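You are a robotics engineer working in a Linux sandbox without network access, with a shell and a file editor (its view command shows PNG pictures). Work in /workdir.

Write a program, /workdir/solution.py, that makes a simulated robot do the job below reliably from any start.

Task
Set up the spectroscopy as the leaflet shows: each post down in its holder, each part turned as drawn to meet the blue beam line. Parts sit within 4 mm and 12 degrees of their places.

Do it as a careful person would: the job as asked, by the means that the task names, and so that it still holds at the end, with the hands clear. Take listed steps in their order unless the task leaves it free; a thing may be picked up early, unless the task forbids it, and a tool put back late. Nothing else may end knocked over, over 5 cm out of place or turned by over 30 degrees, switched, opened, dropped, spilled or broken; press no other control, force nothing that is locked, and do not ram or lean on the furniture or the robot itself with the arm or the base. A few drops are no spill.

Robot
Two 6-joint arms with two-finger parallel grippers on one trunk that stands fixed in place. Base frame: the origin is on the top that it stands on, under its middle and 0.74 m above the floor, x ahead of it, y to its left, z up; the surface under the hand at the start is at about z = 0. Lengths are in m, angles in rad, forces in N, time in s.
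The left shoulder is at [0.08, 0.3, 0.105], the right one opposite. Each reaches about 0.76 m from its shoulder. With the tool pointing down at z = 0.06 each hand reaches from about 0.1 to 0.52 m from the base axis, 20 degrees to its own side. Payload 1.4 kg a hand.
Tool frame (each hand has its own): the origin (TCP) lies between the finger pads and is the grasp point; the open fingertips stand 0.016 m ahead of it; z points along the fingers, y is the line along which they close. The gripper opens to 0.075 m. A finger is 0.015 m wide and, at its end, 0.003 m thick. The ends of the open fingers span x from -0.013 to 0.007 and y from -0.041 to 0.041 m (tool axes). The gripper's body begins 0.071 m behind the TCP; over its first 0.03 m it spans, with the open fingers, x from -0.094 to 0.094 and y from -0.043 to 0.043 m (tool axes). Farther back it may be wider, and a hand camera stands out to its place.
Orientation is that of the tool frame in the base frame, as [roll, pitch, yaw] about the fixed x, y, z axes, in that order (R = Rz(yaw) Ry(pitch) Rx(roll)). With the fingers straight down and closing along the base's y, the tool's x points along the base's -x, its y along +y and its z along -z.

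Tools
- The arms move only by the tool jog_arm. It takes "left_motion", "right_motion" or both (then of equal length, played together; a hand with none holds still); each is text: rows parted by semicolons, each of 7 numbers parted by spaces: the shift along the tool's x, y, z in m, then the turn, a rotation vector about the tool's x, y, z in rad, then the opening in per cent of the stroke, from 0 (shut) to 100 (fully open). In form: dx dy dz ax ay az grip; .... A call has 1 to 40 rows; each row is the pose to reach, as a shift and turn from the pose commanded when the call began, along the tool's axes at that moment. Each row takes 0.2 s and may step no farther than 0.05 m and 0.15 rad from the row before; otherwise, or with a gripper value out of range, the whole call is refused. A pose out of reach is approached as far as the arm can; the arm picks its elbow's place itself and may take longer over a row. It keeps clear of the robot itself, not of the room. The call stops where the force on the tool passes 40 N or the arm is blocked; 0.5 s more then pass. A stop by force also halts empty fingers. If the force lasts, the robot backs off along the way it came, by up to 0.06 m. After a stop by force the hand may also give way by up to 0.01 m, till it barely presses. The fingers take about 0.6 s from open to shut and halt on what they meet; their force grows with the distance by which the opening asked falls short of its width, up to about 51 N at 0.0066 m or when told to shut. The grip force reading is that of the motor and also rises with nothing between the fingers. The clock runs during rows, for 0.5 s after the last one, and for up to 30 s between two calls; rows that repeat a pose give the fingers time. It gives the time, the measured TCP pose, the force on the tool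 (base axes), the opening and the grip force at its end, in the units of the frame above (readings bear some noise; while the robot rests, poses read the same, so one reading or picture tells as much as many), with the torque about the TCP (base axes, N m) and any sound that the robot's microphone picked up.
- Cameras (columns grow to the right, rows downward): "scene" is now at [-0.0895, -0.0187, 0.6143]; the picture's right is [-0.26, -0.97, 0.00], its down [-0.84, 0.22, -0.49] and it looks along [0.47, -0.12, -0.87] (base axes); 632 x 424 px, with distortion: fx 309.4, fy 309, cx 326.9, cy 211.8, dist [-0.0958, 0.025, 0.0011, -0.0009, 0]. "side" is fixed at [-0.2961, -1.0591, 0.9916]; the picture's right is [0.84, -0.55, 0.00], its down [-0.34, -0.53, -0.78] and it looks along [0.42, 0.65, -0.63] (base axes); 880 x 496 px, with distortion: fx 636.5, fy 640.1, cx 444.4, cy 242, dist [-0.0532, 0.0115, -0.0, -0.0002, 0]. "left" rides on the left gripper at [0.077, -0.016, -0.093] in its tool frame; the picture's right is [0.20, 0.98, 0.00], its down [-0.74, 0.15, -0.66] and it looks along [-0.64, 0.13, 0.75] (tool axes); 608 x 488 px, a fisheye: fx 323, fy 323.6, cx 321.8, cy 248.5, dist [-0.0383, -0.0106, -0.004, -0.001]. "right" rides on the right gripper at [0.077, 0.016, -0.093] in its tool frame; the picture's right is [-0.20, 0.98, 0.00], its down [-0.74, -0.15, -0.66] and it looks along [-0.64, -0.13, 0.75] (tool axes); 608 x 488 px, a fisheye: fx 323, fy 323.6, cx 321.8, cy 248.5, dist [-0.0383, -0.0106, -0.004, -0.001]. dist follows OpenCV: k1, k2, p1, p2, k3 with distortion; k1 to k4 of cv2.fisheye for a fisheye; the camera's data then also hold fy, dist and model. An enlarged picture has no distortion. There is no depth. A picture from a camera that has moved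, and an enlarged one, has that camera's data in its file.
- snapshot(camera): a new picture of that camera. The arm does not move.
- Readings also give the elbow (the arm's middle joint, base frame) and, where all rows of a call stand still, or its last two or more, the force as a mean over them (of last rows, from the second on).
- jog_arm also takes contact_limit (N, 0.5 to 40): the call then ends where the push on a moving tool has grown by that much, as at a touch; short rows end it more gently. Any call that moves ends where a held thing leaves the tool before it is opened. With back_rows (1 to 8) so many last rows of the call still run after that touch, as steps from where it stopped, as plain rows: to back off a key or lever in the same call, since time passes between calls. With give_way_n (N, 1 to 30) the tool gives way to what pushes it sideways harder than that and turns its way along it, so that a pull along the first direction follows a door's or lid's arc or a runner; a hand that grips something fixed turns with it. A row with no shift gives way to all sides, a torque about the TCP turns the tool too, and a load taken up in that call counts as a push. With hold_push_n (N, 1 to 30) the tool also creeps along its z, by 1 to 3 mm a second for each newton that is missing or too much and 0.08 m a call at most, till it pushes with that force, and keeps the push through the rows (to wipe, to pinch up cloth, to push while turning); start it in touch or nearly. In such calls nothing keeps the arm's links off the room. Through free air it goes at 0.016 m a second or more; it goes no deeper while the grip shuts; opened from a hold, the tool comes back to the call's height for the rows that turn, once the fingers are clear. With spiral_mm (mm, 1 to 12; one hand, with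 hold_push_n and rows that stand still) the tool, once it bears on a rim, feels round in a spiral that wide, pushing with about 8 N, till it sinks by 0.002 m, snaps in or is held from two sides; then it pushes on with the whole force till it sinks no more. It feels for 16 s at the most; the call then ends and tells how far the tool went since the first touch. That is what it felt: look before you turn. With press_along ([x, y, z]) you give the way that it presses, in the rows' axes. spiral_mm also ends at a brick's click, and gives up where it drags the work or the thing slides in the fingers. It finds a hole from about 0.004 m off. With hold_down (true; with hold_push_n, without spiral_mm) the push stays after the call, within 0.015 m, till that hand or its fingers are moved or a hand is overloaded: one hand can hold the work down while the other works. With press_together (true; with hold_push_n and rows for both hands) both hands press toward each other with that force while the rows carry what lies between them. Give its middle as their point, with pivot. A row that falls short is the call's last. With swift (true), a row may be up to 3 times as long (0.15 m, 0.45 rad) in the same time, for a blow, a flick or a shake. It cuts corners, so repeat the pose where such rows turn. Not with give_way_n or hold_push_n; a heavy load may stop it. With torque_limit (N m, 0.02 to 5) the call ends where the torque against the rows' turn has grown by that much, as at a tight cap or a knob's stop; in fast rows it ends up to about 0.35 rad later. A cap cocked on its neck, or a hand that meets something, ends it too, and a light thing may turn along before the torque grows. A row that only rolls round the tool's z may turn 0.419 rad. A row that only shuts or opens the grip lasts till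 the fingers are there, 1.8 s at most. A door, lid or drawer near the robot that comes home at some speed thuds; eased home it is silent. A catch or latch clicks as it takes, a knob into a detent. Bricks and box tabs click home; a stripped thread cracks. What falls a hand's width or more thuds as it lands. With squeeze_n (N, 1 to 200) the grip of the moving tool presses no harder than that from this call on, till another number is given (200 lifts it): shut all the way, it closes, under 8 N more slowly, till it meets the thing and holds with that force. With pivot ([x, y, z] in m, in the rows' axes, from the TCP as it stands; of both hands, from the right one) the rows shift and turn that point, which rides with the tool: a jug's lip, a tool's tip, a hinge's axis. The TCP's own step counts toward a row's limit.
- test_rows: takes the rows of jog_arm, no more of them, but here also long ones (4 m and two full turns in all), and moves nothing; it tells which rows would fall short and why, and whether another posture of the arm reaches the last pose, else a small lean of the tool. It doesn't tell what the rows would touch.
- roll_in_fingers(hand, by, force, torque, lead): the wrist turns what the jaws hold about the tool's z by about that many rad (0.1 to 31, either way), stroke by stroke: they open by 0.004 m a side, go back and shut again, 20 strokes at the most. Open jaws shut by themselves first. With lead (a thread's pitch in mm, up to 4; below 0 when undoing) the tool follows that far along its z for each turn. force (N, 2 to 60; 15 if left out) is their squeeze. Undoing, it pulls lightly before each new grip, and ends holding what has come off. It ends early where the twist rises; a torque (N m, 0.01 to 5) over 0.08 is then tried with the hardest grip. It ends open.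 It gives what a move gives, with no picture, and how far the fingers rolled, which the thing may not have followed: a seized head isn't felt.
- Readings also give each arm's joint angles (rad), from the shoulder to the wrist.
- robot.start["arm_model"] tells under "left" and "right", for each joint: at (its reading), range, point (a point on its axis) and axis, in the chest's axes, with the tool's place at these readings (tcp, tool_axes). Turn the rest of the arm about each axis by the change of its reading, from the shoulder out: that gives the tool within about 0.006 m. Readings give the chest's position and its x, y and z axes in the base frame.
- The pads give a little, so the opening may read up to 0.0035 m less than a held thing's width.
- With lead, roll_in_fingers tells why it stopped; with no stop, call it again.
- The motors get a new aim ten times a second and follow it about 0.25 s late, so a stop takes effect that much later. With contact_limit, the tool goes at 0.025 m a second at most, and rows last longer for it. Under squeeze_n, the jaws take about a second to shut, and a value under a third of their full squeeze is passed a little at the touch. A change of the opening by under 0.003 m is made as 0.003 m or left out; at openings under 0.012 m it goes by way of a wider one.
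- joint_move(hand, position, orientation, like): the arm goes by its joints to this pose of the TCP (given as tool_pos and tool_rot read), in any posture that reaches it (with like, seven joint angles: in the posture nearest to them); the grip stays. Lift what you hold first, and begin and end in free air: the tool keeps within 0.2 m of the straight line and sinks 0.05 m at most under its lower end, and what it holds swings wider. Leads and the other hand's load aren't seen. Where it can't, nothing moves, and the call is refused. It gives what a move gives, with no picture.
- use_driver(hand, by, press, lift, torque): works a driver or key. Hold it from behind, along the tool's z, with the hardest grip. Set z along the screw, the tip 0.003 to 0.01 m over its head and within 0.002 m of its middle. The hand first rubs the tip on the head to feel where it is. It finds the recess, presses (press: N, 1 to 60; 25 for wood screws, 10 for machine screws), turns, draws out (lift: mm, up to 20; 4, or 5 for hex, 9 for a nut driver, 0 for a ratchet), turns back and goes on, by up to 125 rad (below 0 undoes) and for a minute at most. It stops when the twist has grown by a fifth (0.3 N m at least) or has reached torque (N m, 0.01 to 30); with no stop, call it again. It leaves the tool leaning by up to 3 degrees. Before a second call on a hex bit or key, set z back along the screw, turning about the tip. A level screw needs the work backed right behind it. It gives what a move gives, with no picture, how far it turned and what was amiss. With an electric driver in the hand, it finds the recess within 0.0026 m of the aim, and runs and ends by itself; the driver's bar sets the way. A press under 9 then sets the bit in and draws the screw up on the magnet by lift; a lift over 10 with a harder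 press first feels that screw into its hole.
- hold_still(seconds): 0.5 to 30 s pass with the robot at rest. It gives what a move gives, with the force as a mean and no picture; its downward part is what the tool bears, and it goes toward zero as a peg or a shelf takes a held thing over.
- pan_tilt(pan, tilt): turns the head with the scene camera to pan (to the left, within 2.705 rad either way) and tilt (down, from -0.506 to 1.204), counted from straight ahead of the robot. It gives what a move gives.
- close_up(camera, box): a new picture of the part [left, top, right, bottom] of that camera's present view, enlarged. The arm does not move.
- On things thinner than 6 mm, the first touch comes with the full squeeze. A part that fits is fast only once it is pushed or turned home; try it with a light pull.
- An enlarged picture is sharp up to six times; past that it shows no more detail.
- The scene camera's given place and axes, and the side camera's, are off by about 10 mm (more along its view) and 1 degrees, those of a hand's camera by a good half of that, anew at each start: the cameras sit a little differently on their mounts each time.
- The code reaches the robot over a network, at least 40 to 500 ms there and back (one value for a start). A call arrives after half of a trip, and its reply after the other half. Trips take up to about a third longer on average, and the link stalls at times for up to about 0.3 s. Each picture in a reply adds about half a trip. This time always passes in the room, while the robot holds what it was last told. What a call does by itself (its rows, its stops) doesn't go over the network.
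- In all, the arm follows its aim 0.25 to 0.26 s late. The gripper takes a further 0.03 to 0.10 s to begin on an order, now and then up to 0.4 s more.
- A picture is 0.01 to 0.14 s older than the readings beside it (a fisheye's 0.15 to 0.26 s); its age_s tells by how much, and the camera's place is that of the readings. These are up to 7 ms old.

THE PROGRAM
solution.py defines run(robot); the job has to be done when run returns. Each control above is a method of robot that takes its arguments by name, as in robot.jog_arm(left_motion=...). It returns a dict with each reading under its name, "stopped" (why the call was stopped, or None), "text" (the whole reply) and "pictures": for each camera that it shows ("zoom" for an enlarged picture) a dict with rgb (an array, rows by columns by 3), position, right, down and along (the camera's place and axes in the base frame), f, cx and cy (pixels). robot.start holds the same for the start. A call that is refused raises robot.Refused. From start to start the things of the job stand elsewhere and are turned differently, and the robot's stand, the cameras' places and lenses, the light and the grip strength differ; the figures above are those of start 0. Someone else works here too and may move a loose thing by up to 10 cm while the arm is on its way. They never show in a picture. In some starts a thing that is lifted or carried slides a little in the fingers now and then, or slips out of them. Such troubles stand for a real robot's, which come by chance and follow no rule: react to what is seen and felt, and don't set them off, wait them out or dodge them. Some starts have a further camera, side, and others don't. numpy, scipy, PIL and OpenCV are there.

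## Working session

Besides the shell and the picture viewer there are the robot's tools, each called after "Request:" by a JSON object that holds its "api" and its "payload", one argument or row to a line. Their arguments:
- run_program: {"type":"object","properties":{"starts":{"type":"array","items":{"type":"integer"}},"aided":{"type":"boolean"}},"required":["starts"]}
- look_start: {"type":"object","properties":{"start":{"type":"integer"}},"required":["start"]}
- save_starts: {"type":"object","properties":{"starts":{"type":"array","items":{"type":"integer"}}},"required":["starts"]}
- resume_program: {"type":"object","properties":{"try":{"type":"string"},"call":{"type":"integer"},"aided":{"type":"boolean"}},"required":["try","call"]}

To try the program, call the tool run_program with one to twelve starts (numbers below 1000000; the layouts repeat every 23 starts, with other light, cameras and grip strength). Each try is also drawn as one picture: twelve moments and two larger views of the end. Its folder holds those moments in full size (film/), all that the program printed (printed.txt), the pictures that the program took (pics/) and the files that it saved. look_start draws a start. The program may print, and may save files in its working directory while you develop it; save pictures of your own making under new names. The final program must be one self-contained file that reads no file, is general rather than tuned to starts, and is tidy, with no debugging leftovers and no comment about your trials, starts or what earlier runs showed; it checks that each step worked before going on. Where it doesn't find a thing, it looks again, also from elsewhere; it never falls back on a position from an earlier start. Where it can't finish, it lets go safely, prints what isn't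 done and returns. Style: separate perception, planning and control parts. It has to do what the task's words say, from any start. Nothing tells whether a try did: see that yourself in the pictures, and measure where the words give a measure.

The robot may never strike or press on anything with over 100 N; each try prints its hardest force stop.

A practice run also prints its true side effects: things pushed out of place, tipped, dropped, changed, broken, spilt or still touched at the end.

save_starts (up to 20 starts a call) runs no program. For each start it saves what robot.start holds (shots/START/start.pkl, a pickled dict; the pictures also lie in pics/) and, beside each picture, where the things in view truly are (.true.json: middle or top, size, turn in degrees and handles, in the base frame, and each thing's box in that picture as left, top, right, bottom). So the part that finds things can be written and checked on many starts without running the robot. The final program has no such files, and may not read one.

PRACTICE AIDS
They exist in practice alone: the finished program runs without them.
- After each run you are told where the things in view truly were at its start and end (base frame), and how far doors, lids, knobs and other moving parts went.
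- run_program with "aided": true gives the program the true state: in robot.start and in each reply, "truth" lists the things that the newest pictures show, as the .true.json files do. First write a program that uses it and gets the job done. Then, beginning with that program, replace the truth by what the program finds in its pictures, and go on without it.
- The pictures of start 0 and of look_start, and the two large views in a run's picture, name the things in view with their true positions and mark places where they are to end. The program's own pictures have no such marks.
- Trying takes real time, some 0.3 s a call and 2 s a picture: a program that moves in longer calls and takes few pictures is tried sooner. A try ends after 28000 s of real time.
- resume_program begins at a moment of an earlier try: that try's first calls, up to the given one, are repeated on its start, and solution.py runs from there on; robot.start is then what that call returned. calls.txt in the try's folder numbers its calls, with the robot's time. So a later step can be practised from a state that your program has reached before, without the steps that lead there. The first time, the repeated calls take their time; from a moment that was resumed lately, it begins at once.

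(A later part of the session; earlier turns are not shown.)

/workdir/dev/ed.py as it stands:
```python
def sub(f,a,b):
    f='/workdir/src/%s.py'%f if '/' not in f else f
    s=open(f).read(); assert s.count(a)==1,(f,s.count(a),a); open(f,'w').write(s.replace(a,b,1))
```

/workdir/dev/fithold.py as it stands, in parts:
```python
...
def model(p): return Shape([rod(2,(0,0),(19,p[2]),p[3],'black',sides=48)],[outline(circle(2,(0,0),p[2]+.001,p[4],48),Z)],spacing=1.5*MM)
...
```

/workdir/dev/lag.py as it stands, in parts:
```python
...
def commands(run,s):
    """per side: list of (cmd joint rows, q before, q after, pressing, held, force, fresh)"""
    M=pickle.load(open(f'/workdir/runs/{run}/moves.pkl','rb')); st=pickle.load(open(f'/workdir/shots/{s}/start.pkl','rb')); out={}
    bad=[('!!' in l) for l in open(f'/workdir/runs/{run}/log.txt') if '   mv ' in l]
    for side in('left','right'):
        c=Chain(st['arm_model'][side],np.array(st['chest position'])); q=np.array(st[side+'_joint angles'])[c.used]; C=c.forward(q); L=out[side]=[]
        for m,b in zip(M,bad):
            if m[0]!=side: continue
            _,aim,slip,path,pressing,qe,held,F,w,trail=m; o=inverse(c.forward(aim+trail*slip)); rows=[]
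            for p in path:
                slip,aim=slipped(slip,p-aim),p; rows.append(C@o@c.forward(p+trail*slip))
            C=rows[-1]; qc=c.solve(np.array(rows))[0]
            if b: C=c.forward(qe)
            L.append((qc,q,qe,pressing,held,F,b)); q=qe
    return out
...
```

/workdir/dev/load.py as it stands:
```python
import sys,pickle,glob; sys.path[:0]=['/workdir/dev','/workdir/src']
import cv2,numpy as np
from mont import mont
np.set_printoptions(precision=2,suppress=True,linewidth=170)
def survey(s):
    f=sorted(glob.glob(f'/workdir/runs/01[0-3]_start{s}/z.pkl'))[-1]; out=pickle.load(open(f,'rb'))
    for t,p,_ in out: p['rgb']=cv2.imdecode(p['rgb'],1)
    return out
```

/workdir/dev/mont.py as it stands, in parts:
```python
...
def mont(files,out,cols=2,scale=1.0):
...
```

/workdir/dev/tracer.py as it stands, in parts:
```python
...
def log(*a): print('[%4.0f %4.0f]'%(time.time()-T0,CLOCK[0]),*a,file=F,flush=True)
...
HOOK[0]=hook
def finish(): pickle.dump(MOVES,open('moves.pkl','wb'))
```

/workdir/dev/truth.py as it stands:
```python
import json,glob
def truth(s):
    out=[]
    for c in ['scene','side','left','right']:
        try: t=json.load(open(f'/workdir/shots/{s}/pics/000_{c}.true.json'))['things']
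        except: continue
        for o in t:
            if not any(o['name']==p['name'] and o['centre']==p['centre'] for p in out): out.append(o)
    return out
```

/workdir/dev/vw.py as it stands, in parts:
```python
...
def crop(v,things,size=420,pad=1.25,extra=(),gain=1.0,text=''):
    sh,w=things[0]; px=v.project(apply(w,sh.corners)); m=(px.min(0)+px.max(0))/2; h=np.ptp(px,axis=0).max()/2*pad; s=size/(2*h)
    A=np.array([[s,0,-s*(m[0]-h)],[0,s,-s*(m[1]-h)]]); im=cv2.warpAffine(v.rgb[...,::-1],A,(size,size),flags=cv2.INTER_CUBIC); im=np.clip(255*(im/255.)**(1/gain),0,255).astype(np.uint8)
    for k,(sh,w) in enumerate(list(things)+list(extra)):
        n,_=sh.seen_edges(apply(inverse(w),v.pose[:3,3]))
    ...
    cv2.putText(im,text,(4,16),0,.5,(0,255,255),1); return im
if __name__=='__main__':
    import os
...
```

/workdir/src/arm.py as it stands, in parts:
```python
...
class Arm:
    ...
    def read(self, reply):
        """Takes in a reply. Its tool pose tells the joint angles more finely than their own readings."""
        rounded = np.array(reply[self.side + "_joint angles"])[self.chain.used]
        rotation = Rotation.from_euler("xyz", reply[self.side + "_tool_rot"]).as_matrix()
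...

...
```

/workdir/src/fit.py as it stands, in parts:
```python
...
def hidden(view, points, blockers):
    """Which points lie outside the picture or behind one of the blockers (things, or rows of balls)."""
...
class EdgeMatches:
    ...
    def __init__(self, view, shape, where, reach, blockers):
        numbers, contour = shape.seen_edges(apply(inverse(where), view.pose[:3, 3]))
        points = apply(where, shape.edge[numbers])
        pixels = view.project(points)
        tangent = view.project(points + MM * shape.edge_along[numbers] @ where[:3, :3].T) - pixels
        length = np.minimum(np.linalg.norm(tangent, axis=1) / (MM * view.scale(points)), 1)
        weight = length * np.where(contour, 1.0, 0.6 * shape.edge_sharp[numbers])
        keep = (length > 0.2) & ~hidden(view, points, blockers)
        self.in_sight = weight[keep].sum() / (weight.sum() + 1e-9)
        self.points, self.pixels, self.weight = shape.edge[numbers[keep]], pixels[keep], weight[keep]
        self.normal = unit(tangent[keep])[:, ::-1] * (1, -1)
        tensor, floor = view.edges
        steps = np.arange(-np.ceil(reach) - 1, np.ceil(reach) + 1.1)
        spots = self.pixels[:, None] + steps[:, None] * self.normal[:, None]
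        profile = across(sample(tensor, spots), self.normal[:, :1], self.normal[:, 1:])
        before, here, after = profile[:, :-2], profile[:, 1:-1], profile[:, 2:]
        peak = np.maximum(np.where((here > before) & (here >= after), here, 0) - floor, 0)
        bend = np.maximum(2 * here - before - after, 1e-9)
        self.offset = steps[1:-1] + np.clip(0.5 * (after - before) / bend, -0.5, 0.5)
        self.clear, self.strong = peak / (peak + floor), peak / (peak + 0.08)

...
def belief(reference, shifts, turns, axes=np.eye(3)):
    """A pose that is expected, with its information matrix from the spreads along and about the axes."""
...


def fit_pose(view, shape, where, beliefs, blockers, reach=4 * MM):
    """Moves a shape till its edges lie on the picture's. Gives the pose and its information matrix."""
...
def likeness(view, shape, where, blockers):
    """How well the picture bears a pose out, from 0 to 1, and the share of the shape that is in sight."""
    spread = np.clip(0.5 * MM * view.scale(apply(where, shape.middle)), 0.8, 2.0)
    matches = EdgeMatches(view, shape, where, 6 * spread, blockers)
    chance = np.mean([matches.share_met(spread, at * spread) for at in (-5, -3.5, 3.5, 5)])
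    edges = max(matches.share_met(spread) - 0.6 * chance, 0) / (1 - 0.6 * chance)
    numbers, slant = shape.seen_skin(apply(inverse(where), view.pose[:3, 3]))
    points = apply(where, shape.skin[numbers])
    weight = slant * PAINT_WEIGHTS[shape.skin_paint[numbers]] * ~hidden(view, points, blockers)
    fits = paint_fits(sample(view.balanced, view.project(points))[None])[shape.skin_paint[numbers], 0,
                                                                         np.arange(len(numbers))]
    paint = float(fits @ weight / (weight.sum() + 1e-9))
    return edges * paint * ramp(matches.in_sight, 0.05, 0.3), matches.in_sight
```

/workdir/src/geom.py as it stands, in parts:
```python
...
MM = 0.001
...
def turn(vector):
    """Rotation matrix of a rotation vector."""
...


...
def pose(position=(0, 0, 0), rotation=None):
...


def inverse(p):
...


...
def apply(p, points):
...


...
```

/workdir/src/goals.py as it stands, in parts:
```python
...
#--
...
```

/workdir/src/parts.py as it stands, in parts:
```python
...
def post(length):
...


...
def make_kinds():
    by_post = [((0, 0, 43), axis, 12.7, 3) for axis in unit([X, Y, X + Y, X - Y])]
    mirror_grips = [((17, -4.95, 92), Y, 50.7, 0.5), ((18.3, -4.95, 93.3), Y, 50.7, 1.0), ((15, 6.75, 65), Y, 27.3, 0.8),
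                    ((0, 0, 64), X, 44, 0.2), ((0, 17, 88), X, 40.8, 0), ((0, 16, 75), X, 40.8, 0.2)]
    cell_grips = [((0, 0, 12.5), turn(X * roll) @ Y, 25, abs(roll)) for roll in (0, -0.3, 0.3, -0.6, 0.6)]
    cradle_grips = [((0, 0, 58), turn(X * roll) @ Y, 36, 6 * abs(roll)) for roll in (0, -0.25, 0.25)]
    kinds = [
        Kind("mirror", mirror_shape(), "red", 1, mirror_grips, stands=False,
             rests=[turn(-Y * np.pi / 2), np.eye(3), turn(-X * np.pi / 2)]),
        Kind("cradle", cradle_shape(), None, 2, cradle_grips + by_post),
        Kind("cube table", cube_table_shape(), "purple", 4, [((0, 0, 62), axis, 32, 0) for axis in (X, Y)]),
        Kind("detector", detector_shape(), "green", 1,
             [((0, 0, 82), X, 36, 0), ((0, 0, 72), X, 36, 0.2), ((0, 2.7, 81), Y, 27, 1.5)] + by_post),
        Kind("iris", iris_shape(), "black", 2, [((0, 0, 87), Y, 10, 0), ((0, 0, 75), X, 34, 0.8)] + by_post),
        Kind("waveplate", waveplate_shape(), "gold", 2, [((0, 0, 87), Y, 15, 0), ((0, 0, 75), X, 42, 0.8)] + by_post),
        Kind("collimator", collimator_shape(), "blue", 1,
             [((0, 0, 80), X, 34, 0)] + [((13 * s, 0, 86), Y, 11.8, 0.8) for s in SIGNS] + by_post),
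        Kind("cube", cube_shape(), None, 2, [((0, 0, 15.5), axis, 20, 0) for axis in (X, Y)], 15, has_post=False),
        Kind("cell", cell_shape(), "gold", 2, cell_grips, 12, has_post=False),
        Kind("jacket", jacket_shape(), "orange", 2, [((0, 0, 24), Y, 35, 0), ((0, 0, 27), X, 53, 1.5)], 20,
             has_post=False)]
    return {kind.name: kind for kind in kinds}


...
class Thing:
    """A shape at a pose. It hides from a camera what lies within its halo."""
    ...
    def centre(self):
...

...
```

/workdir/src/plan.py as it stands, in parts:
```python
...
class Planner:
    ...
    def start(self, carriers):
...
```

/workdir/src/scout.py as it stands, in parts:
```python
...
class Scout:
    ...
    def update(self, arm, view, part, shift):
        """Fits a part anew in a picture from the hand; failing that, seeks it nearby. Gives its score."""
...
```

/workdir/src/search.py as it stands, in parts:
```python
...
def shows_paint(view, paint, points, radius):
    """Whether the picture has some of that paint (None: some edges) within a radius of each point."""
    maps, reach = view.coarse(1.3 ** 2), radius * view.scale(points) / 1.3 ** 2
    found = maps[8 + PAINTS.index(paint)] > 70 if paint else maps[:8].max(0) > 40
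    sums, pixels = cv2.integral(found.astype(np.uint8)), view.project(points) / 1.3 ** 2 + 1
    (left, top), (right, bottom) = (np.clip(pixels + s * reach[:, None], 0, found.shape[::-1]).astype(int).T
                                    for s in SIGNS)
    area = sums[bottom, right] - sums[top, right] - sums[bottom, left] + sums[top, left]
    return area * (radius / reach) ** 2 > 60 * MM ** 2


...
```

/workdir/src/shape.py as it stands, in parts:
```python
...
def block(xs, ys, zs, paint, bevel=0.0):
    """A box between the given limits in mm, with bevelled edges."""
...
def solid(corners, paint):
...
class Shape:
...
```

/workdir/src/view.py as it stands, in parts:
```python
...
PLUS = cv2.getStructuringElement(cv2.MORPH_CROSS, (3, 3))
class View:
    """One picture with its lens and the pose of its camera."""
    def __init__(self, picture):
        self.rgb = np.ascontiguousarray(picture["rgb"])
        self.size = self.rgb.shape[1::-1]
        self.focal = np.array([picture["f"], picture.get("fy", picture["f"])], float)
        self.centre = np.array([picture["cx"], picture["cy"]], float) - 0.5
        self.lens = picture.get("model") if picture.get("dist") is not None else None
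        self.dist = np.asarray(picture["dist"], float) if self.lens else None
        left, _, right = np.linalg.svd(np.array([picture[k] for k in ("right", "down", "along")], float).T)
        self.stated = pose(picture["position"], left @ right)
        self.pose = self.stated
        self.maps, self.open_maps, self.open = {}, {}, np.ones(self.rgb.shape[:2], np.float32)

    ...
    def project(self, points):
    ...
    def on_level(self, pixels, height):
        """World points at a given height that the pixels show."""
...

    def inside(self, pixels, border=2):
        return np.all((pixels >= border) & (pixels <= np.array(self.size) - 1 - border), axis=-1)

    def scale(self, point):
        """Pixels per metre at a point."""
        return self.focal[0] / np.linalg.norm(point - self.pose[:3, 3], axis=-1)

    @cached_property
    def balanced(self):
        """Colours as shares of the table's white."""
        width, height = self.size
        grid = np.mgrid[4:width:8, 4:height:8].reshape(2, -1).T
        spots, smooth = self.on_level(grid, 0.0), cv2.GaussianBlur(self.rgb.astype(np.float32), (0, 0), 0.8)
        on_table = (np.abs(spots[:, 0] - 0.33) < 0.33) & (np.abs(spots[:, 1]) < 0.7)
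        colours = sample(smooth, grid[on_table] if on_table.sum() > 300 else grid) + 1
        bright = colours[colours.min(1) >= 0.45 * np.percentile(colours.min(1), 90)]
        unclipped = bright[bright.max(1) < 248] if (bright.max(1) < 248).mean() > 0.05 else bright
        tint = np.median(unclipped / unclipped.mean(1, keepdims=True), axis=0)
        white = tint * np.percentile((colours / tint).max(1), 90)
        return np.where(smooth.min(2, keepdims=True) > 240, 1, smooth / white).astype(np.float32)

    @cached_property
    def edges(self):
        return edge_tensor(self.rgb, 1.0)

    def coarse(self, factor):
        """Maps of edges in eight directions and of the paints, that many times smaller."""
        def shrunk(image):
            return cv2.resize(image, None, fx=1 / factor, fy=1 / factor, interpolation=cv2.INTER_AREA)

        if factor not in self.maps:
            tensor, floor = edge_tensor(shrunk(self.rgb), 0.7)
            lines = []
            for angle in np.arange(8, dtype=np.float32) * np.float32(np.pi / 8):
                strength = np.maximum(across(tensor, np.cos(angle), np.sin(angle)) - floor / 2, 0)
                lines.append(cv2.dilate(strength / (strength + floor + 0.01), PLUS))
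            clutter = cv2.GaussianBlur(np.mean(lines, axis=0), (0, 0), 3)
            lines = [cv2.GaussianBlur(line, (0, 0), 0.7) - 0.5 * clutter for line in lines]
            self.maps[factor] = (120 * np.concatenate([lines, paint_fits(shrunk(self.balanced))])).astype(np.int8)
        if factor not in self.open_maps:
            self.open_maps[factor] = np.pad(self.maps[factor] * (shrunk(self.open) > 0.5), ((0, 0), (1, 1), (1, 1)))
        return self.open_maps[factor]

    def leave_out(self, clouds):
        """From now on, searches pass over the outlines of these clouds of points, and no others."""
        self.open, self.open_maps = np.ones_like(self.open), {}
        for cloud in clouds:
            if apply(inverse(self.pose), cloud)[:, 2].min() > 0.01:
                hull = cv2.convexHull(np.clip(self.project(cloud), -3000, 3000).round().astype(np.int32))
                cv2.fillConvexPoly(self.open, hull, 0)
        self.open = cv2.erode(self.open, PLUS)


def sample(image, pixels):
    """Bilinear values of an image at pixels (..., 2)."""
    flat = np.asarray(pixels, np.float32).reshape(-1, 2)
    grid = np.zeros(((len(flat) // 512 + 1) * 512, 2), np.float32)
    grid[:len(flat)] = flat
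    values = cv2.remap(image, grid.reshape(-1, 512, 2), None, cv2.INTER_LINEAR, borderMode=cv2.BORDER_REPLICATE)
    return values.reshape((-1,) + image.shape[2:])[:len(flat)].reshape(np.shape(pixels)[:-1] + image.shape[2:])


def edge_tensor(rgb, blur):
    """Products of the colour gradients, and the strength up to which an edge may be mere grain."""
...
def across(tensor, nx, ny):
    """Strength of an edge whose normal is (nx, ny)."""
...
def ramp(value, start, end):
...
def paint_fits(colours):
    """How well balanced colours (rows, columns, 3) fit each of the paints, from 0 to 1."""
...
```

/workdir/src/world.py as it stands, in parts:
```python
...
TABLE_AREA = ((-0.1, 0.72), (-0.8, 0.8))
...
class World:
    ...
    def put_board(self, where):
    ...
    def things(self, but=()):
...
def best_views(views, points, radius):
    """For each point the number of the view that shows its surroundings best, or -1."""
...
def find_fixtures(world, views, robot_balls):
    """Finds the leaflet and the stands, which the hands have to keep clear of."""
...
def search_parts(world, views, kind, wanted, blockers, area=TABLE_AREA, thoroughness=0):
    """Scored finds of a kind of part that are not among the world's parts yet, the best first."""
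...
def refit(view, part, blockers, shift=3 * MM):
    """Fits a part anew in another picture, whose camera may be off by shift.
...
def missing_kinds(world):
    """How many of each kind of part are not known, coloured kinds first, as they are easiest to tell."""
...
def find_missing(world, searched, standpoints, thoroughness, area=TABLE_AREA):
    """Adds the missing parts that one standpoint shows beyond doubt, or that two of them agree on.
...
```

```bash
cd /workdir/dev; export PYTHONPATH=/workdir/dev OMP_NUM_THREADS=1 OPENBLAS_NUM_THREADS=1; cat > /tmp/e1.py <<'EOF'
from ed import sub
import re
s=open('/workdir/src/view.py').read()
a=s.index('    @cached_property\n    def balanced'); b=s.index('def sample(')
s=s[:a]+'''    @cached_property
    def white(self):
        """The colour of the table's top."""
        width, height = self.size
        grid = np.mgrid[4:width:8, 4:height:8].reshape(2, -1).T
        spots = self.on_level(grid, 0.0)
        on_table = (np.abs(spots[:, 0] - 0.33) < 0.33) & (np.abs(spots[:, 1]) < 0.7)
        colours = sample(layers(self)[0], grid[on_table] if on_table.sum() > 300 else grid) + 1.0
        bright = colours[colours.min(1) >= 0.45 * np.percentile(colours.min(1), 90)]
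        unclipped = bright[bright.max(1) < 248] if (bright.max(1) < 248).mean() > 0.05 else bright
        tint = np.median(unclipped / unclipped.mean(1, keepdims=True), axis=0)
        return tint * np.percentile((colours / tint).max(1), 90)

    def paints(self, colours):
        """How well colours of this picture (rows, columns, 3) fit each of the paints."""
        return paint_fits(np.where(colours.min(2, keepdims=True) > 240, 1, colours / self.white).astype(np.float32))

    def coarse(self, factor):
        return open_maps(self, factor, self.openings)

    def leave_out(self, clouds):
        """From now on, searches pass over the outlines of these clouds of points, and no others."""
        self.open, self.openings = np.full(self.rgb.shape[:2], 255, np.uint8), self.openings + 1
        for cloud in clouds:
            if apply(inverse(self.pose), cloud)[:, 2].min() > 0.01:
                hull = cv2.convexHull(np.clip(self.project(cloud), -3000, 3000).round().astype(np.int32))
                cv2.fillConvexPoly(self.open, hull, 0)
        self.open = cv2.erode(self.open, PLUS)


def shrunk(image, factor):
    return cv2.resize(image, None, fx=1 / factor, fy=1 / factor, interpolation=cv2.INTER_AREA)


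@lru_cache(maxsize=5)
def layers(view):
    """A view's smoothed colours, its edge tensor and the level of its grain."""
    return cv2.GaussianBlur(view.rgb, (0, 0), 0.8), *edge_tensor(view.rgb, 1.0)


@lru_cache(maxsize=44)
def coarse_maps(view, factor):
    """Maps of a view's edges in eight directions and of its paints, that many times smaller."""
    tensor, floor = edge_tensor(shrunk(view.rgb, factor), 0.7)
    lines = []
    for angle in np.arange(8, dtype=np.float32) * np.float32(np.pi / 8):
        strength = np.maximum(across(tensor, np.cos(angle), np.sin(angle)) - floor / 2, 0)
        lines.append(cv2.dilate(strength / (strength + floor + 0.01), PLUS))
    clutter = cv2.GaussianBlur(np.mean(lines, axis=0), (0, 0), 3)
    lines = [cv2.GaussianBlur(line, (0, 0), 0.7) - 0.5 * clutter for line in lines]
    paints = view.paints(shrunk(cv2.GaussianBlur(view.rgb, (0, 0), 0.8), factor))
    return np.array([(120 * layer).astype(np.int8) for layer in (*lines, *paints)])


@lru_cache(maxsize=3)
def open_maps(view, factor, _version):
    """The coarse maps with a border, and blank where the view is left out."""
    return np.pad(coarse_maps(view, factor) * (shrunk(view.open, factor) > 127), ((0, 0), (1, 1), (1, 1)))


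'''+s[b:]
s=s.replace("self.maps, self.open_maps, self.open = {}, {}, np.ones(self.rgb.shape[:2], np.float32)","self.open, self.openings = np.full(self.rgb.shape[:2], 255, np.uint8), 0")
open('/workdir/src/view.py','w').write(s)
sub('fit','tensor, floor = view.edges','_, tensor, floor = layers(view)')
sub('fit','''    fits = paint_fits(sample(view.balanced, view.project(points))[None])[shape.skin_paint[numbers], 0,
                                                                         np.arange(len(numbers))]
''','''    fits = view.paints(sample(layers(view)[0], view.project(points))[None])
    fits = fits[shape.skin_paint[numbers], 0, np.arange(len(numbers))]
''')
sub('search',"maps, reach = view.coarse(1.3 ** 2), radius * view.scale(points) / 1.3 ** 2","factor = 1.3 ** 3\n    maps, reach = view.coarse(factor), radius * view.scale(points) / factor")
sub('search',"view.project(points) / 1.3 ** 2 + 1","view.project(points) / factor + 1")
sub('/workdir/dev/tracer.py',"def finish(): ","def finish(): import resource; log('RSS',resource.getrusage(0).ru_maxrss//1024,'CPU',round(time.process_time())); ")
EOF
python /tmp/e1.py; cat vw.py; cat > rp.py <<'EOF'
"""replay of saved surveys"""
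from load import *
from goals import *
import time,os,json
from truth import truth
def unpack(p):
    v=View.__new__(View); v.__dict__.update(p); v.rgb=cv2.imdecode(p['rgb'],1); v.open,v.openings=np.full(v.rgb.shape[:2],255,np.uint8),0; return v
def sp(x): return [unpack(v) for v in x[0]],[b if not isinstance(b,tuple) else Thing(FINGERS[b[0]],b[1],halo=1.2*MM) for b in x[1]]
def folder(L):
    c=[f for f in glob.glob('/workdir/runs/0*_start*/standpoints.pkl') if int(f.split('start')[1].split('/')[0])%23==L]
    return os.path.dirname(sorted(c)[-1]) if c else None
def world_of(d,parts=True):
    w=pickle.load(open(d+'/world0.pkl','rb')); W=World([np.array([.06,.3,0]),np.array([.06,-.3,0])]); L=int(d.split('start')[1])%23
    class R: start=pickle.load(open(d+'/start.pkl' if os.path.exists(d+'/start.pkl') else f'/workdir/shots/{L}/start.pkl','rb'))
    arms=[Arm(R,h) for h in('left','right')]; W=World([a.chain.base for a in arms])
    for a,(e,c) in zip(arms,w['models']): a.model.errors,a.model.camera=e,c; a.q=a.aim=PARK.copy()
    W.put_board(w['board']); W.stands=[Thing(STANDS[i],p) for i,p in w['stands']]; W.leaflet=[Thing(LEAFLET,p) for p in w['leaflet']]
    if parts: W.parts=[Thing(KINDS[n].shape,p,KINDS[n]) for n,p in w['parts']]; W.trodden=[p.centre[:2] for p in W.parts]
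    return arms,W
def standpoints(d): return [sp(x) for x in pickle.load(open(d+'/standpoints.pkl','rb'))]
def extras(d): return [(a,p,[sp(x) for x in xs]) for a,p,xs in pickle.load(open(d+'/extra.pkl','rb'))] if os.path.exists(d+'/extra.pkl') else []
def kind_of(o): n=o['name']; return 'stand' if 'stand' in n or 'rest' in n else 'cube table' if 'table' in n else n.split()[-1]
def compare(W,L):
    T=[o for o in truth(L) if kind_of(o) in KINDS or kind_of(o)=='stand']; out=[]; mine=[(p.kind.name,p.centre) for p in W.parts]+[('stand',s.centre) for s in W.stands]
    for n,c in mine:
        o=min([o for o in T if kind_of(o)==n],key=lambda o:np.linalg.norm(c-o['centre']),default=None)
        if o is not None and np.linalg.norm(c-o['centre'])<.02: T.remove(o)
        else: out.append('EXTRA %s %s'%(n,np.round(c*1e3)))
    return out+['MISSED %s %s'%(o['name'],np.round(np.array(o['centre'])*1e3)) for o in T]+['no leaflet']*(not W.leaflet)
if __name__=='__main__':
    import resource
    for L in map(int,sys.argv[1:]):
        d=folder(L); t=time.process_time(); arms,W=world_of(d); print(L,d[-11:],'was',compare(W,L)); W.parts=[]; S=standpoints(d)
        find_fixtures(W,S[0][0],S[0][1][0]); find_missing(W,S[:1],S[:1],0)
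        for th in (0,1): find_missing(W,S[:1],S,th)
        print('   now',compare(W,L),'%.0fs'%(time.process_time()-t),resource.getrusage(0).ru_maxrss//1024,'MB',flush=True)
EOF
python -c "
import resource,sys
from rp import *
print(resource.getrusage(0).ru_maxrss//1024)"; python rp.py 0 2 6 & python rp.py 8 9 10 12; wait
```

```text
"""python vw.py run n1 n2 ...: crops of saved hand views with the fitted edges"""
from load import *
from goals import *
def loadv(run,n):
    f=glob.glob(f'/workdir/runs/{run}*/v{n:03d}_*.pkl') if not str(run).endswith('.pkl') else [run]
    d,things,extra=pickle.load(open(f[0],'rb')); v=View.__new__(View); v.__dict__.update(d); v.rgb=cv2.imdecode(d['rgb'],1)
    v.maps,v.open_maps,v.open={},{},np.ones(v.rgb.shape[:2],np.float32); return v,things,extra
def loadw(run):
    d=pickle.load(open(sorted(glob.glob(f'/workdir/runs/{run}*/world*.pkl'),key=lambda f:int(f.split('world')[-1][:-4]))[0],'rb')); W=World([np.array([.06,.3,0]),np.array([.06,-.3,0])]); W.put_board(d['board'])
    W.stands=[Thing(STANDS[k],p) for k,p in d['stands']]; W.leaflet=[Thing(LEAFLET,p) for p in d['leaflet']]; W.parts=[Thing(KINDS[k].shape,p,KINDS[k]) for k,p in d['parts']]; W.trodden=[p.centre[:2] for p in W.parts]; W.models=d['models']; return W
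def crop(v,things,size=420,pad=1.25,extra=(),gain=1.0,text=''):
    sh,w=things[0]; px=v.project(apply(w,sh.corners)); m=(px.min(0)+px.max(0))/2; h=np.ptp(px,axis=0).max()/2*pad; s=size/(2*h)
    A=np.array([[s,0,-s*(m[0]-h)],[0,s,-s*(m[1]-h)]]); im=cv2.warpAffine(v.rgb[...,::-1],A,(size,size),flags=cv2.INTER_CUBIC); im=np.clip(255*(im/255.)**(1/gain),0,255).astype(np.uint8)
    for k,(sh,w) in enumerate(list(things)+list(extra)):
        n,_=sh.seen_edges(apply(inverse(w),v.pose[:3,3]))
        for p in v.project(apply(w,sh.edge[n]))@A[:,:2].T+A[:,2]: cv2.circle(im,tuple(np.clip(p*8,-1e5,1e5).round().astype(int).tolist()),7,[(0,255,0),(255,255,0),(255,0,255)][min(k,2)],-1,cv2.LINE_AA,3)
    cv2.putText(im,text,(4,16),0,.5,(0,255,255),1); return im
if __name__=='__main__':
    import os
    ims=[]
    for n in map(int,sys.argv[2:]):
        v,t,e=loadv(sys.argv[1],n); ims.append(crop(v,[(KINDS[k].shape,w) for k,w in t],pad=float(os.environ.get('PAD',1.3)),gain=float(os.environ.get('GAIN',1.3)),text=str(n)))
    mont(ims,'/workdir/pics/a.png',min(3,len(ims)))Traceback (most recent call last):
  File "<string>", line 3, in <module>
    from rp import *
  File "/workdir/dev/rp.py", line 2, in <module>
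    from load import *
  File "/workdir/dev/load.py", line 2, in <module>
    import cv2,numpy as np
ModuleNotFoundError: No module named 'cv2'
Traceback (most recent call last):
  File "/workdir/dev/rp.py", line 2, in <module>
    from load import *
  File "/workdir/dev/load.py", line 2, in <module>
    import cv2,numpy as np
ModuleNotFoundError: No module named 'cv2'
Traceback (most recent call last):
  File "/workdir/dev/rp.py", line 2, in <module>
    from load import *
  File "/workdir/dev/load.py", line 2, in <module>
    import cv2,numpy as np
ModuleNotFoundError: No module named 'cv2'
```

```bash
cd /workdir/dev; echo 'export PYTHONPATH=$PYTHONPATH:/workdir/dev:/workdir/src OMP_NUM_THREADS=1 OPENBLAS_NUM_THREADS=1; cd /workdir/dev' > /workdir/env.sh; . /workdir/env.sh
sed -i 's/v.maps,v.open_maps,v.open={},{},np.ones(v.rgb.shape\[:2\],np.float32)/v.open,v.openings=np.full(v.rgb.shape[:2],255,np.uint8),0/' vw.py
python -c "
import resource,sys
from rp import *
print(resource.getrusage(0).ru_maxrss//1024)"; python rp.py 0 2 6 & python rp.py 8 9 10 12; wait
```

```text
103
8 018_start54 was ['EXTRA stand [ 281. -655.    6.]', 'MISSED cell rest [ 290. -275.    7.]']
   now ['EXTRA stand [ 281. -655.    6.]', 'MISSED cell rest [ 290. -275.    7.]'] 24s 327 MB
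0 017_start46 was ['EXTRA iris [269. 119.  14.]', 'MISSED black iris [ 137. -319.   51.]']
   now ['EXTRA iris [269. 119.  14.]', 'MISSED black iris [ 137. -319.   51.]'] 25s 341 MB
9 018_start55 was []
   now [] 18s 337 MB
2 018_start48 was ['EXTRA stand [ 277. -649.    6.]', 'MISSED cell rest [ 290. -275.    7.]']
   now ['EXTRA stand [ 277. -649.    6.]', 'MISSED red mirror [277. 239.  41.]', 'MISSED cell rest [ 290. -275.    7.]'] 29s 381 MB
10 018_start56 was []
   now ['EXTRA stand [ 294. -594.    6.]', 'MISSED cell rest [ 290. -225.    7.]'] 18s 337 MB
6 018_start52 was []
   now [] 18s 381 MB
12 018_start58 was []
   now ['EXTRA cube [412. -66.  30.]', 'MISSED polarising cube [ 596. -337.   10.]'] 26s 362 MB
```

```bash
. /workdir/env.sh; cat > hv.py <<'EOF'
"""python hv.py L x,y,z ...: head views (and best hand views) round points, with the world's shapes"""
from rp import *
from vw import crop
ims=[]
for spec in sys.argv[1:]:
    L,*p=spec.split(','); p=np.array(p,float)*MM; d=folder(int(L)); arms,W=world_of(d); S=standpoints(d)+[x for e in extras(d) for x in e[2]]
    box=Shape([block((-40,40),(-40,40),(-20,20),'grey')],spacing=1); near=[(t.shape,t.pose) for t in W.parts+W.stands if np.linalg.norm(t.centre-p)<.03]
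    vs=[S[0][0][best_views(S[0][0],p[None],.04)[0]]]+sorted([s[0][0] for s in S[1:] if not hidden(s[0][0],p[None],s[1])[0]],key=lambda v:-v.scale(p))[:int(os.environ.get('N',0))]
    box.seen_edges=lambda e:(np.zeros(0,int),0)
    for v in vs: ims.append(crop(v,[(box,pose(p))],size=330,pad=float(os.environ.get('PAD',1.3)),extra=near,gain=1.3,text=spec))
mont(ims,'/workdir/pics/a.png',min(4,len(ims)))
EOF
N=1 python hv.py 8,281,-655,6 8,290,-275,7 0,269,119,14 0,137,-319,51 12,412,-66,30 12,596,-337,10
```

```text
(no output)
```

View /workdir/pics/a.png

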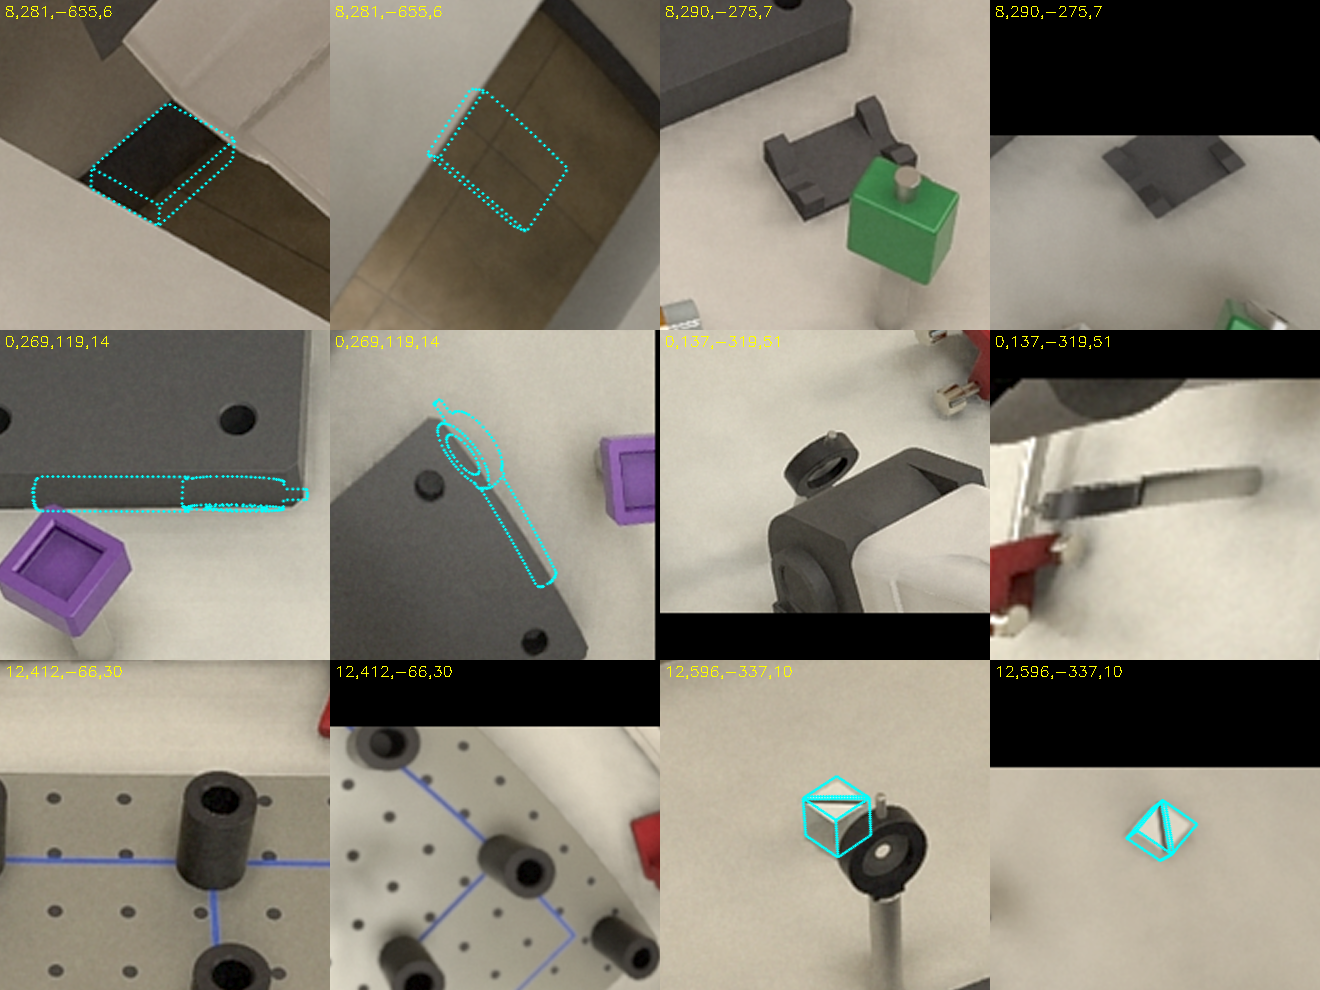

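```bash
. /workdir/env.sh; python - <<'EOF'
from truth import truth
import numpy as np
for L in (5,8,15,19,6):
    for o in truth(L):
        if 'rest' in o['name'] or ('cell' in o['name'] and 'vap' in o['name']): print(L,{k:o[k] for k in o if k in('name','centre','size','yaw','tilt')})
EOF
cat > /tmp/r.py <<'EOF'
from rp import *
from vw import crop
def rest_shape(hx=28,hy=19,t=4,x0=17,y0=4.4,y1=14.3,top=14.1,y2=18.5):
    pieces=[block((-hx,hx),(-hy,hy),(0,t),'black')]
    for s in SIGNS:
        pieces+=[solid([(s*x,u*y,z) for x in (x0,hx) for y,z in ((y0,t),(y1,top),(y2,top-(y2-y1)),(y2-5.9,t))],'black') for u in SIGNS]
    return Shape(pieces,spacing=2*MM)
sh=rest_shape(); ims=[]
for L in (6,9,12,10):
    d=folder(L); arms,W=world_of(d); S=standpoints(d)+[x for e in extras(d) for x in e[2]]
    o=[o for o in truth(L) if 'rest' in o['name']][0]; p=[s for s in W.stands if s.shape is STANDS[2]][0].pose; c=p[:3,3]
    vs=[S[0][0][best_views(S[0][0],c[None],.04)[0]]]+sorted([s[0][0] for s in S[1:] if not hidden(s[0][0],c[None]+.01*Z,s[1])[0]],key=lambda v:-v.scale(c))[:1]
    for v in vs:
        w=fit_pose(v,sh,p,[belief(p,(.01,.01,.002),(.01,.01,.2))],[],5*MM)[0]; ims.append(crop(v,[(sh,w)],size=330,gain=2,text='%.2f'%likeness(v,sh,w,[])[0]))
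mont(ims,'/workdir/pics/a.png',4)
EOF
python /tmp/r.py
```

```text
5 {'name': 'vapour cell', 'centre': [0.255, -0.208, 0.02], 'size': [0.075, 0.025, 0.025], 'yaw': -88.0, 'tilt': 0}
5 {'name': 'cell rest', 'centre': [0.255, -0.208, 0.007], 'size': [0.056, 0.038, 0.014], 'yaw': -88.0, 'tilt': 0}
8 {'name': 'vapour cell', 'centre': [0.247, -0.144, 0.013], 'size': [0.075, 0.025, 0.025], 'yaw': 78.0, 'tilt': 0}
8 {'name': 'cell rest', 'centre': [0.29, -0.275, 0.007], 'size': [0.056, 0.038, 0.014], 'yaw': -90.0, 'tilt': 0}
15 {'name': 'vapour cell', 'centre': [0.296, -0.217, 0.02], 'size': [0.075, 0.025, 0.025], 'yaw': -116.0, 'tilt': 0}
15 {'name': 'cell rest', 'centre': [0.296, -0.217, 0.007], 'size': [0.056, 0.038, 0.014], 'yaw': -116.0, 'tilt': 0}
19 {'name': 'vapour cell', 'centre': [0.173, -0.485, 0.013], 'size': [0.075, 0.025, 0.025], 'yaw': 166.0, 'tilt': 0}
19 {'name': 'cell rest', 'centre': [0.24, -0.375, 0.007], 'size': [0.056, 0.038, 0.014], 'yaw': -90.0, 'tilt': 0}
6 {'name': 'vapour cell', 'centre': [0.607, -0.431, 0.013], 'size': [0.075, 0.025, 0.025], 'yaw': 10.0, 'tilt': 0}
6 {'name': 'cell rest', 'centre': [0.29, -0.425, 0.007], 'size': [0.056, 0.038, 0.014], 'yaw': -90.0, 'tilt': 0}
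```

View /workdir/pics/a.png

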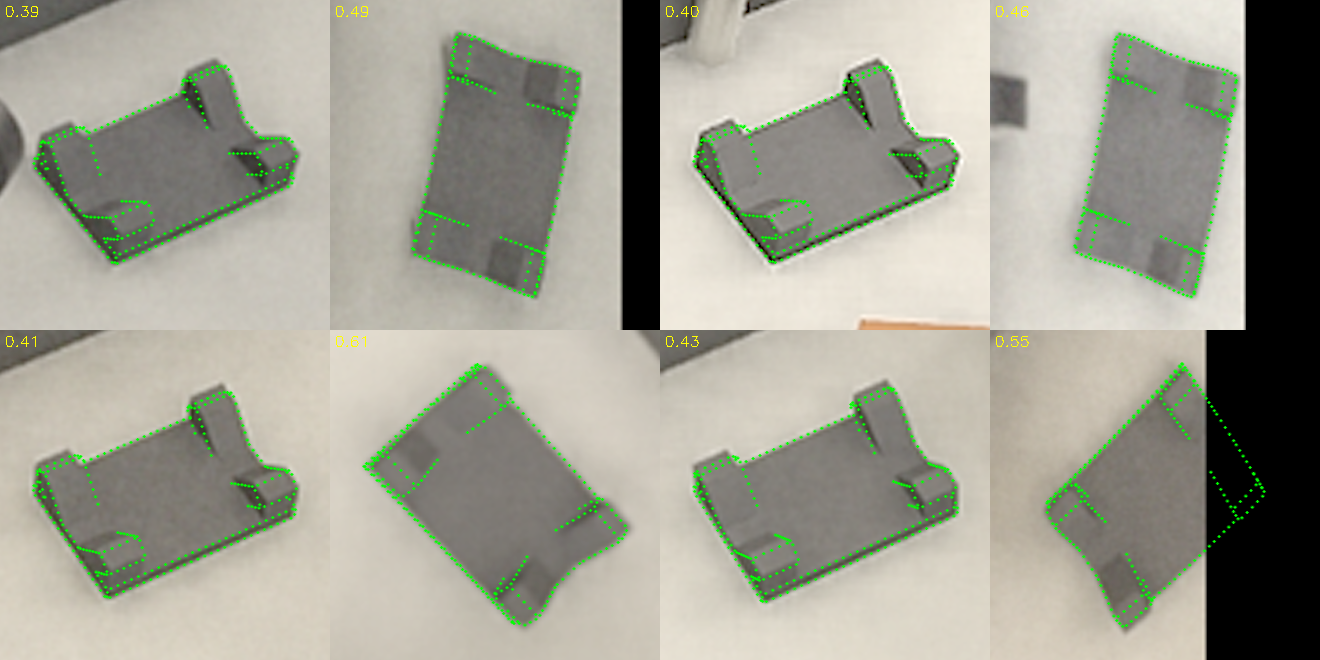

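```bash
. /workdir/env.sh; cat > /tmp/e1.py <<'EOF'
from ed import sub
sub('parts','''def cradle_shape():
    pieces = [post(55.9), block((-43, 43), (-18, 18), (55.9, 60.5), "steel")]
    for s in SIGNS:
        pieces.append(block(sorted((40 * s, 43 * s)), (-18, 18), (60.5, 70.9), "steel"))
        pieces += [solid([(s * x, t * y, z) for x in (27.2, 38.1)
                          for y, z in ((4.4, 60.5), (14.3, 70.6), (18.5, 66.4), (12.6, 60.5))], "steel") for t in SIGNS]
    return Shape(pieces)
''','''def vees(xs, floor, paint):
    """The four wedges on which the cell lies."""
    return [solid([(s * x, t * y, floor + z) for x in xs for y, z in ((4.4, 0), (14.3, 10.1), (18.5, 5.9), (12.6, 0))],
                  paint) for s in SIGNS for t in SIGNS]


def cradle_shape():
    ends = [block(sorted((40 * s, 43 * s)), (-18, 18), (60.5, 70.9), "steel") for s in SIGNS]
    return Shape([post(55.9), block((-43, 43), (-18, 18), (55.9, 60.5), "steel")] + ends
                 + vees((27.2, 38.1), 60.5, "steel"))
''')
sub('parts','''STANDS = [Shape([block((-x, x), (-y, y), (0, z), "black")], spacing=spacing * MM)
          for x, y, z, spacing in ((68, 103, 26, 6), (66, 60, 26, 6), (28, 19, 12, 3))]
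''','''STANDS = [Shape([block((-x, x), (-y, y), (0, 26), "black")], spacing=6 * MM) for x, y in ((68, 103), (66, 60))]
CELL_REST = Shape([block((-28, 28), (-19, 19), (0, 4.4), "black")] + vees((19, 28), 4.4, "black"))
''')
sub('parts','''for x, y in ((68, 103), (66, 60))]
''','''for x, y in ((68, 103), (66, 60))]
''')
sub('parts','''LEAN = turn(''','''STANDS.append(CELL_REST)
LEAN = turn(''')
EOF
python /tmp/e1.py; cat > st.py <<'EOF'
"""candidate statistics"""
from rp import *
import world as wd
def rows(L):
    d=folder(L); arms,W=world_of(d); S=standpoints(d)+[x for e in extras(d) for x in e[2]]; T=[o for o in truth(L) if kind_of(o) in KINDS]
    find_fixtures(W,S[0][0],S[0][1][0]); print(L,compare(W,L)); known=W.parts; W.parts=[]; out=[]
    for kind,count in missing_kinds(W):
      for th in (0,1):
        for score,part in search_parts(W,S[0][0],kind,count,S[0][1],TABLE_AREA,th)[:count+2]:
            if score<.15: continue
            true=any(kind_of(o)==kind.name and np.linalg.norm(part.centre-o['centre'])<.016 for o in T); ev=[]
            for views,blockers in S[1:]:
                if views[0].inside(views[0].project(part.centre[None]))[0] and views[0].scale(part.centre)>550:
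                    sc,ins,again=refit(views[0],part,W.things()+blockers)
                    if ins>.3: ev.append((sc,ins,views[0].scale(part.centre)))
            ev=np.reshape(ev,(-1,3)); w=ramp(ev[:,1],.2,.8)*ramp(ev[:,2],400,1200)
            if true and th==0: W.parts.append(part)
            if score>.25 or true or (ev[:,0]>.22).any(): print('  ','T' if true else 'F',th,kind.name,'%.2f'%score,'mean %.2f w %.1f max %.2f'%(ev[:,0]@w/(w.sum()+1e-9),w.sum(),ev[:,0].max(initial=0)),flush=True)
for L in map(int,sys.argv[1:]): rows(L)
EOF
python st.py 0 1 2 6 > /tmp/a.txt & python st.py 8 9 10 12 > /tmp/b.txt; wait; cat /tmp/a.txt /tmp/b.txt > /tmp/c.txt; grep -v "^ " /tmp/c.txt; echo; grep " T " /tmp/c.txt | awk '{print $(NF-4),$0}' | sort -n | head -22 | cut -d' ' -f2-; echo; grep " F " /tmp/c.txt | awk '{print $(NF-4),$0}' | sort -rn | head -22| cut -d' ' -f2-; echo;  grep " F " /tmp/c.txt | awk '{print $(NF-6),$0}' | sort -rn | head -8| cut -d' ' -f2-
```

```text
0 ['EXTRA iris [269. 119.  14.]', 'MISSED black iris [ 137. -319.   51.]']
1 []
2 []
6 []
8 []
9 []
10 []
12 []

   T 0 cell 0.50 mean 0.00 w 0.0 max 0.00
   T 0 jacket 0.69 mean 0.00 w 0.0 max 0.00
   T 0 mirror 0.19 mean 0.09 w 10.4 max 0.14
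   T 0 cube 0.53 mean 0.13 w 0.8 max 0.36
   T 0 mirror 0.16 mean 0.13 w 2.1 max 0.21
   T 0 cube table 0.64 mean 0.14 w 1.3 max 0.41
   T 0 mirror 0.47 mean 0.18 w 0.6 max 0.28
   T 0 cube 0.57 mean 0.20 w 0.3 max 0.27
   T 0 waveplate 0.60 mean 0.24 w 0.7 max 0.54
   T 0 cube 0.57 mean 0.29 w 4.5 max 0.38
   T 0 cradle 0.28 mean 0.30 w 3.6 max 0.40
   T 0 cell 0.44 mean 0.32 w 1.4 max 0.52
   T 0 cradle 0.44 mean 0.32 w 6.3 max 0.67
   T 0 cube 0.64 mean 0.32 w 7.7 max 0.46
   T 0 mirror 0.36 mean 0.32 w 5.3 max 0.43
   T 0 mirror 0.43 mean 0.32 w 2.0 max 0.42
   T 0 mirror 0.48 mean 0.32 w 1.0 max 0.36
   T 0 waveplate 0.44 mean 0.32 w 5.5 max 0.49
   T 0 mirror 0.44 mean 0.33 w 8.3 max 0.53
   T 0 mirror 0.58 mean 0.33 w 3.1 max 0.44
   T 0 cell 0.54 mean 0.34 w 1.9 max 0.48
   T 0 cradle 0.53 mean 0.34 w 3.6 max 0.43

   F 1 iris 0.41 mean 0.35 w 0.6 max 0.51
   F 1 cradle 0.35 mean 0.34 w 3.8 max 0.49
   F 1 iris 0.39 mean 0.32 w 1.9 max 0.34
   F 1 cube 0.32 mean 0.31 w 2.8 max 0.43
   F 1 iris 0.40 mean 0.30 w 4.2 max 0.48
   F 1 iris 0.39 mean 0.30 w 2.0 max 0.56
   F 0 cell 0.54 mean 0.30 w 2.6 max 0.49
   F 1 iris 0.48 mean 0.28 w 2.5 max 0.48
   F 0 cube 0.22 mean 0.28 w 2.4 max 0.38
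   F 1 waveplate 0.21 mean 0.27 w 0.8 max 0.35
   F 1 iris 0.38 mean 0.27 w 2.5 max 0.47
   F 1 iris 0.37 mean 0.27 w 1.2 max 0.43
   F 1 iris 0.32 mean 0.27 w 3.6 max 0.50
   F 1 cradle 0.32 mean 0.27 w 7.8 max 0.55
   F 1 cradle 0.31 mean 0.26 w 2.8 max 0.31
   F 1 waveplate 0.32 mean 0.25 w 1.3 max 0.45
   F 1 iris 0.43 mean 0.25 w 1.4 max 0.40
   F 1 iris 0.39 mean 0.25 w 4.0 max 0.43
   F 1 cube 0.39 mean 0.25 w 6.7 max 0.43
   F 1 cradle 0.32 mean 0.25 w 4.9 max 0.43
   F 1 cube 0.38 mean 0.24 w 10.4 max 0.37
   F 1 cradle 0.40 mean 0.24 w 1.2 max 0.30

   F 1 cradle 0.60 mean 0.00 w 0.0 max 0.00
   F 1 cube 0.58 mean 0.16 w 1.4 max 0.66
   F 1 cradle 0.58 mean 0.19 w 1.6 max 0.24
   F 0 cell 0.54 mean 0.30 w 2.6 max 0.49
   F 1 cube 0.52 mean 0.00 w 0.0 max 0.00
   F 1 iris 0.51 mean 0.10 w 0.1 max 0.10
   F 1 iris 0.48 mean 0.28 w 2.5 max 0.48
   F 1 cradle 0.46 mean 0.05 w 1.1 max 0.06
```

```bash
. /workdir/env.sh; python - <<'EOF'
s=open('st.py').read()
s=s.replace("            if true and th==0","            out.append((true,th,kind.name,score,part.pose,part.information,ev))\n            if true and th==0").replace("for L in map(int,sys.argv[1:]): rows(L)","    pickle.dump(out,open('/tmp/cands%d.pkl'%L,'wb'))\nfor L in map(int,sys.argv[1:]): rows(L)")
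open('st.py','w').write(s)
EOF
python st.py 0 1 2 6 > /tmp/a.txt & python st.py 8 9 10 12 > /tmp/b.txt; wait; cat > /tmp/r.py <<'EOF'
from rp import *
from vw import crop
C=[(L,)+c for L in (0,1,2,6,8,9,10,12) for c in pickle.load(open('/tmp/cands%d.pkl'%L,'rb'))]
def key(c): ev=c[-1]; w=ramp(ev[:,1],.2,.8)*ramp(ev[:,2],400,1200); return (c[4]+ev[:,0]@w)/(1+w.sum())
F=sorted([c for c in C if not c[1]],key=lambda c:-key(c))[:20]; ims=[]
for c in sorted(F,key=lambda c:c[0]):
    S=standpoints(folder(c[0])); sh=KINDS[c[3]].shape; v=S[0][0][best_views(S[0][0],apply(c[5],sh.middle)[None],.04)[0]]; ims.append(crop(v,[(sh,c[5])],size=250,pad=2,text='%d %s %.2f'%(c[0],c[3],key(c))))
mont(ims,'/workdir/pics/a.png',5)
EOF
python /tmp/r.py
```

```text
(no output)
```

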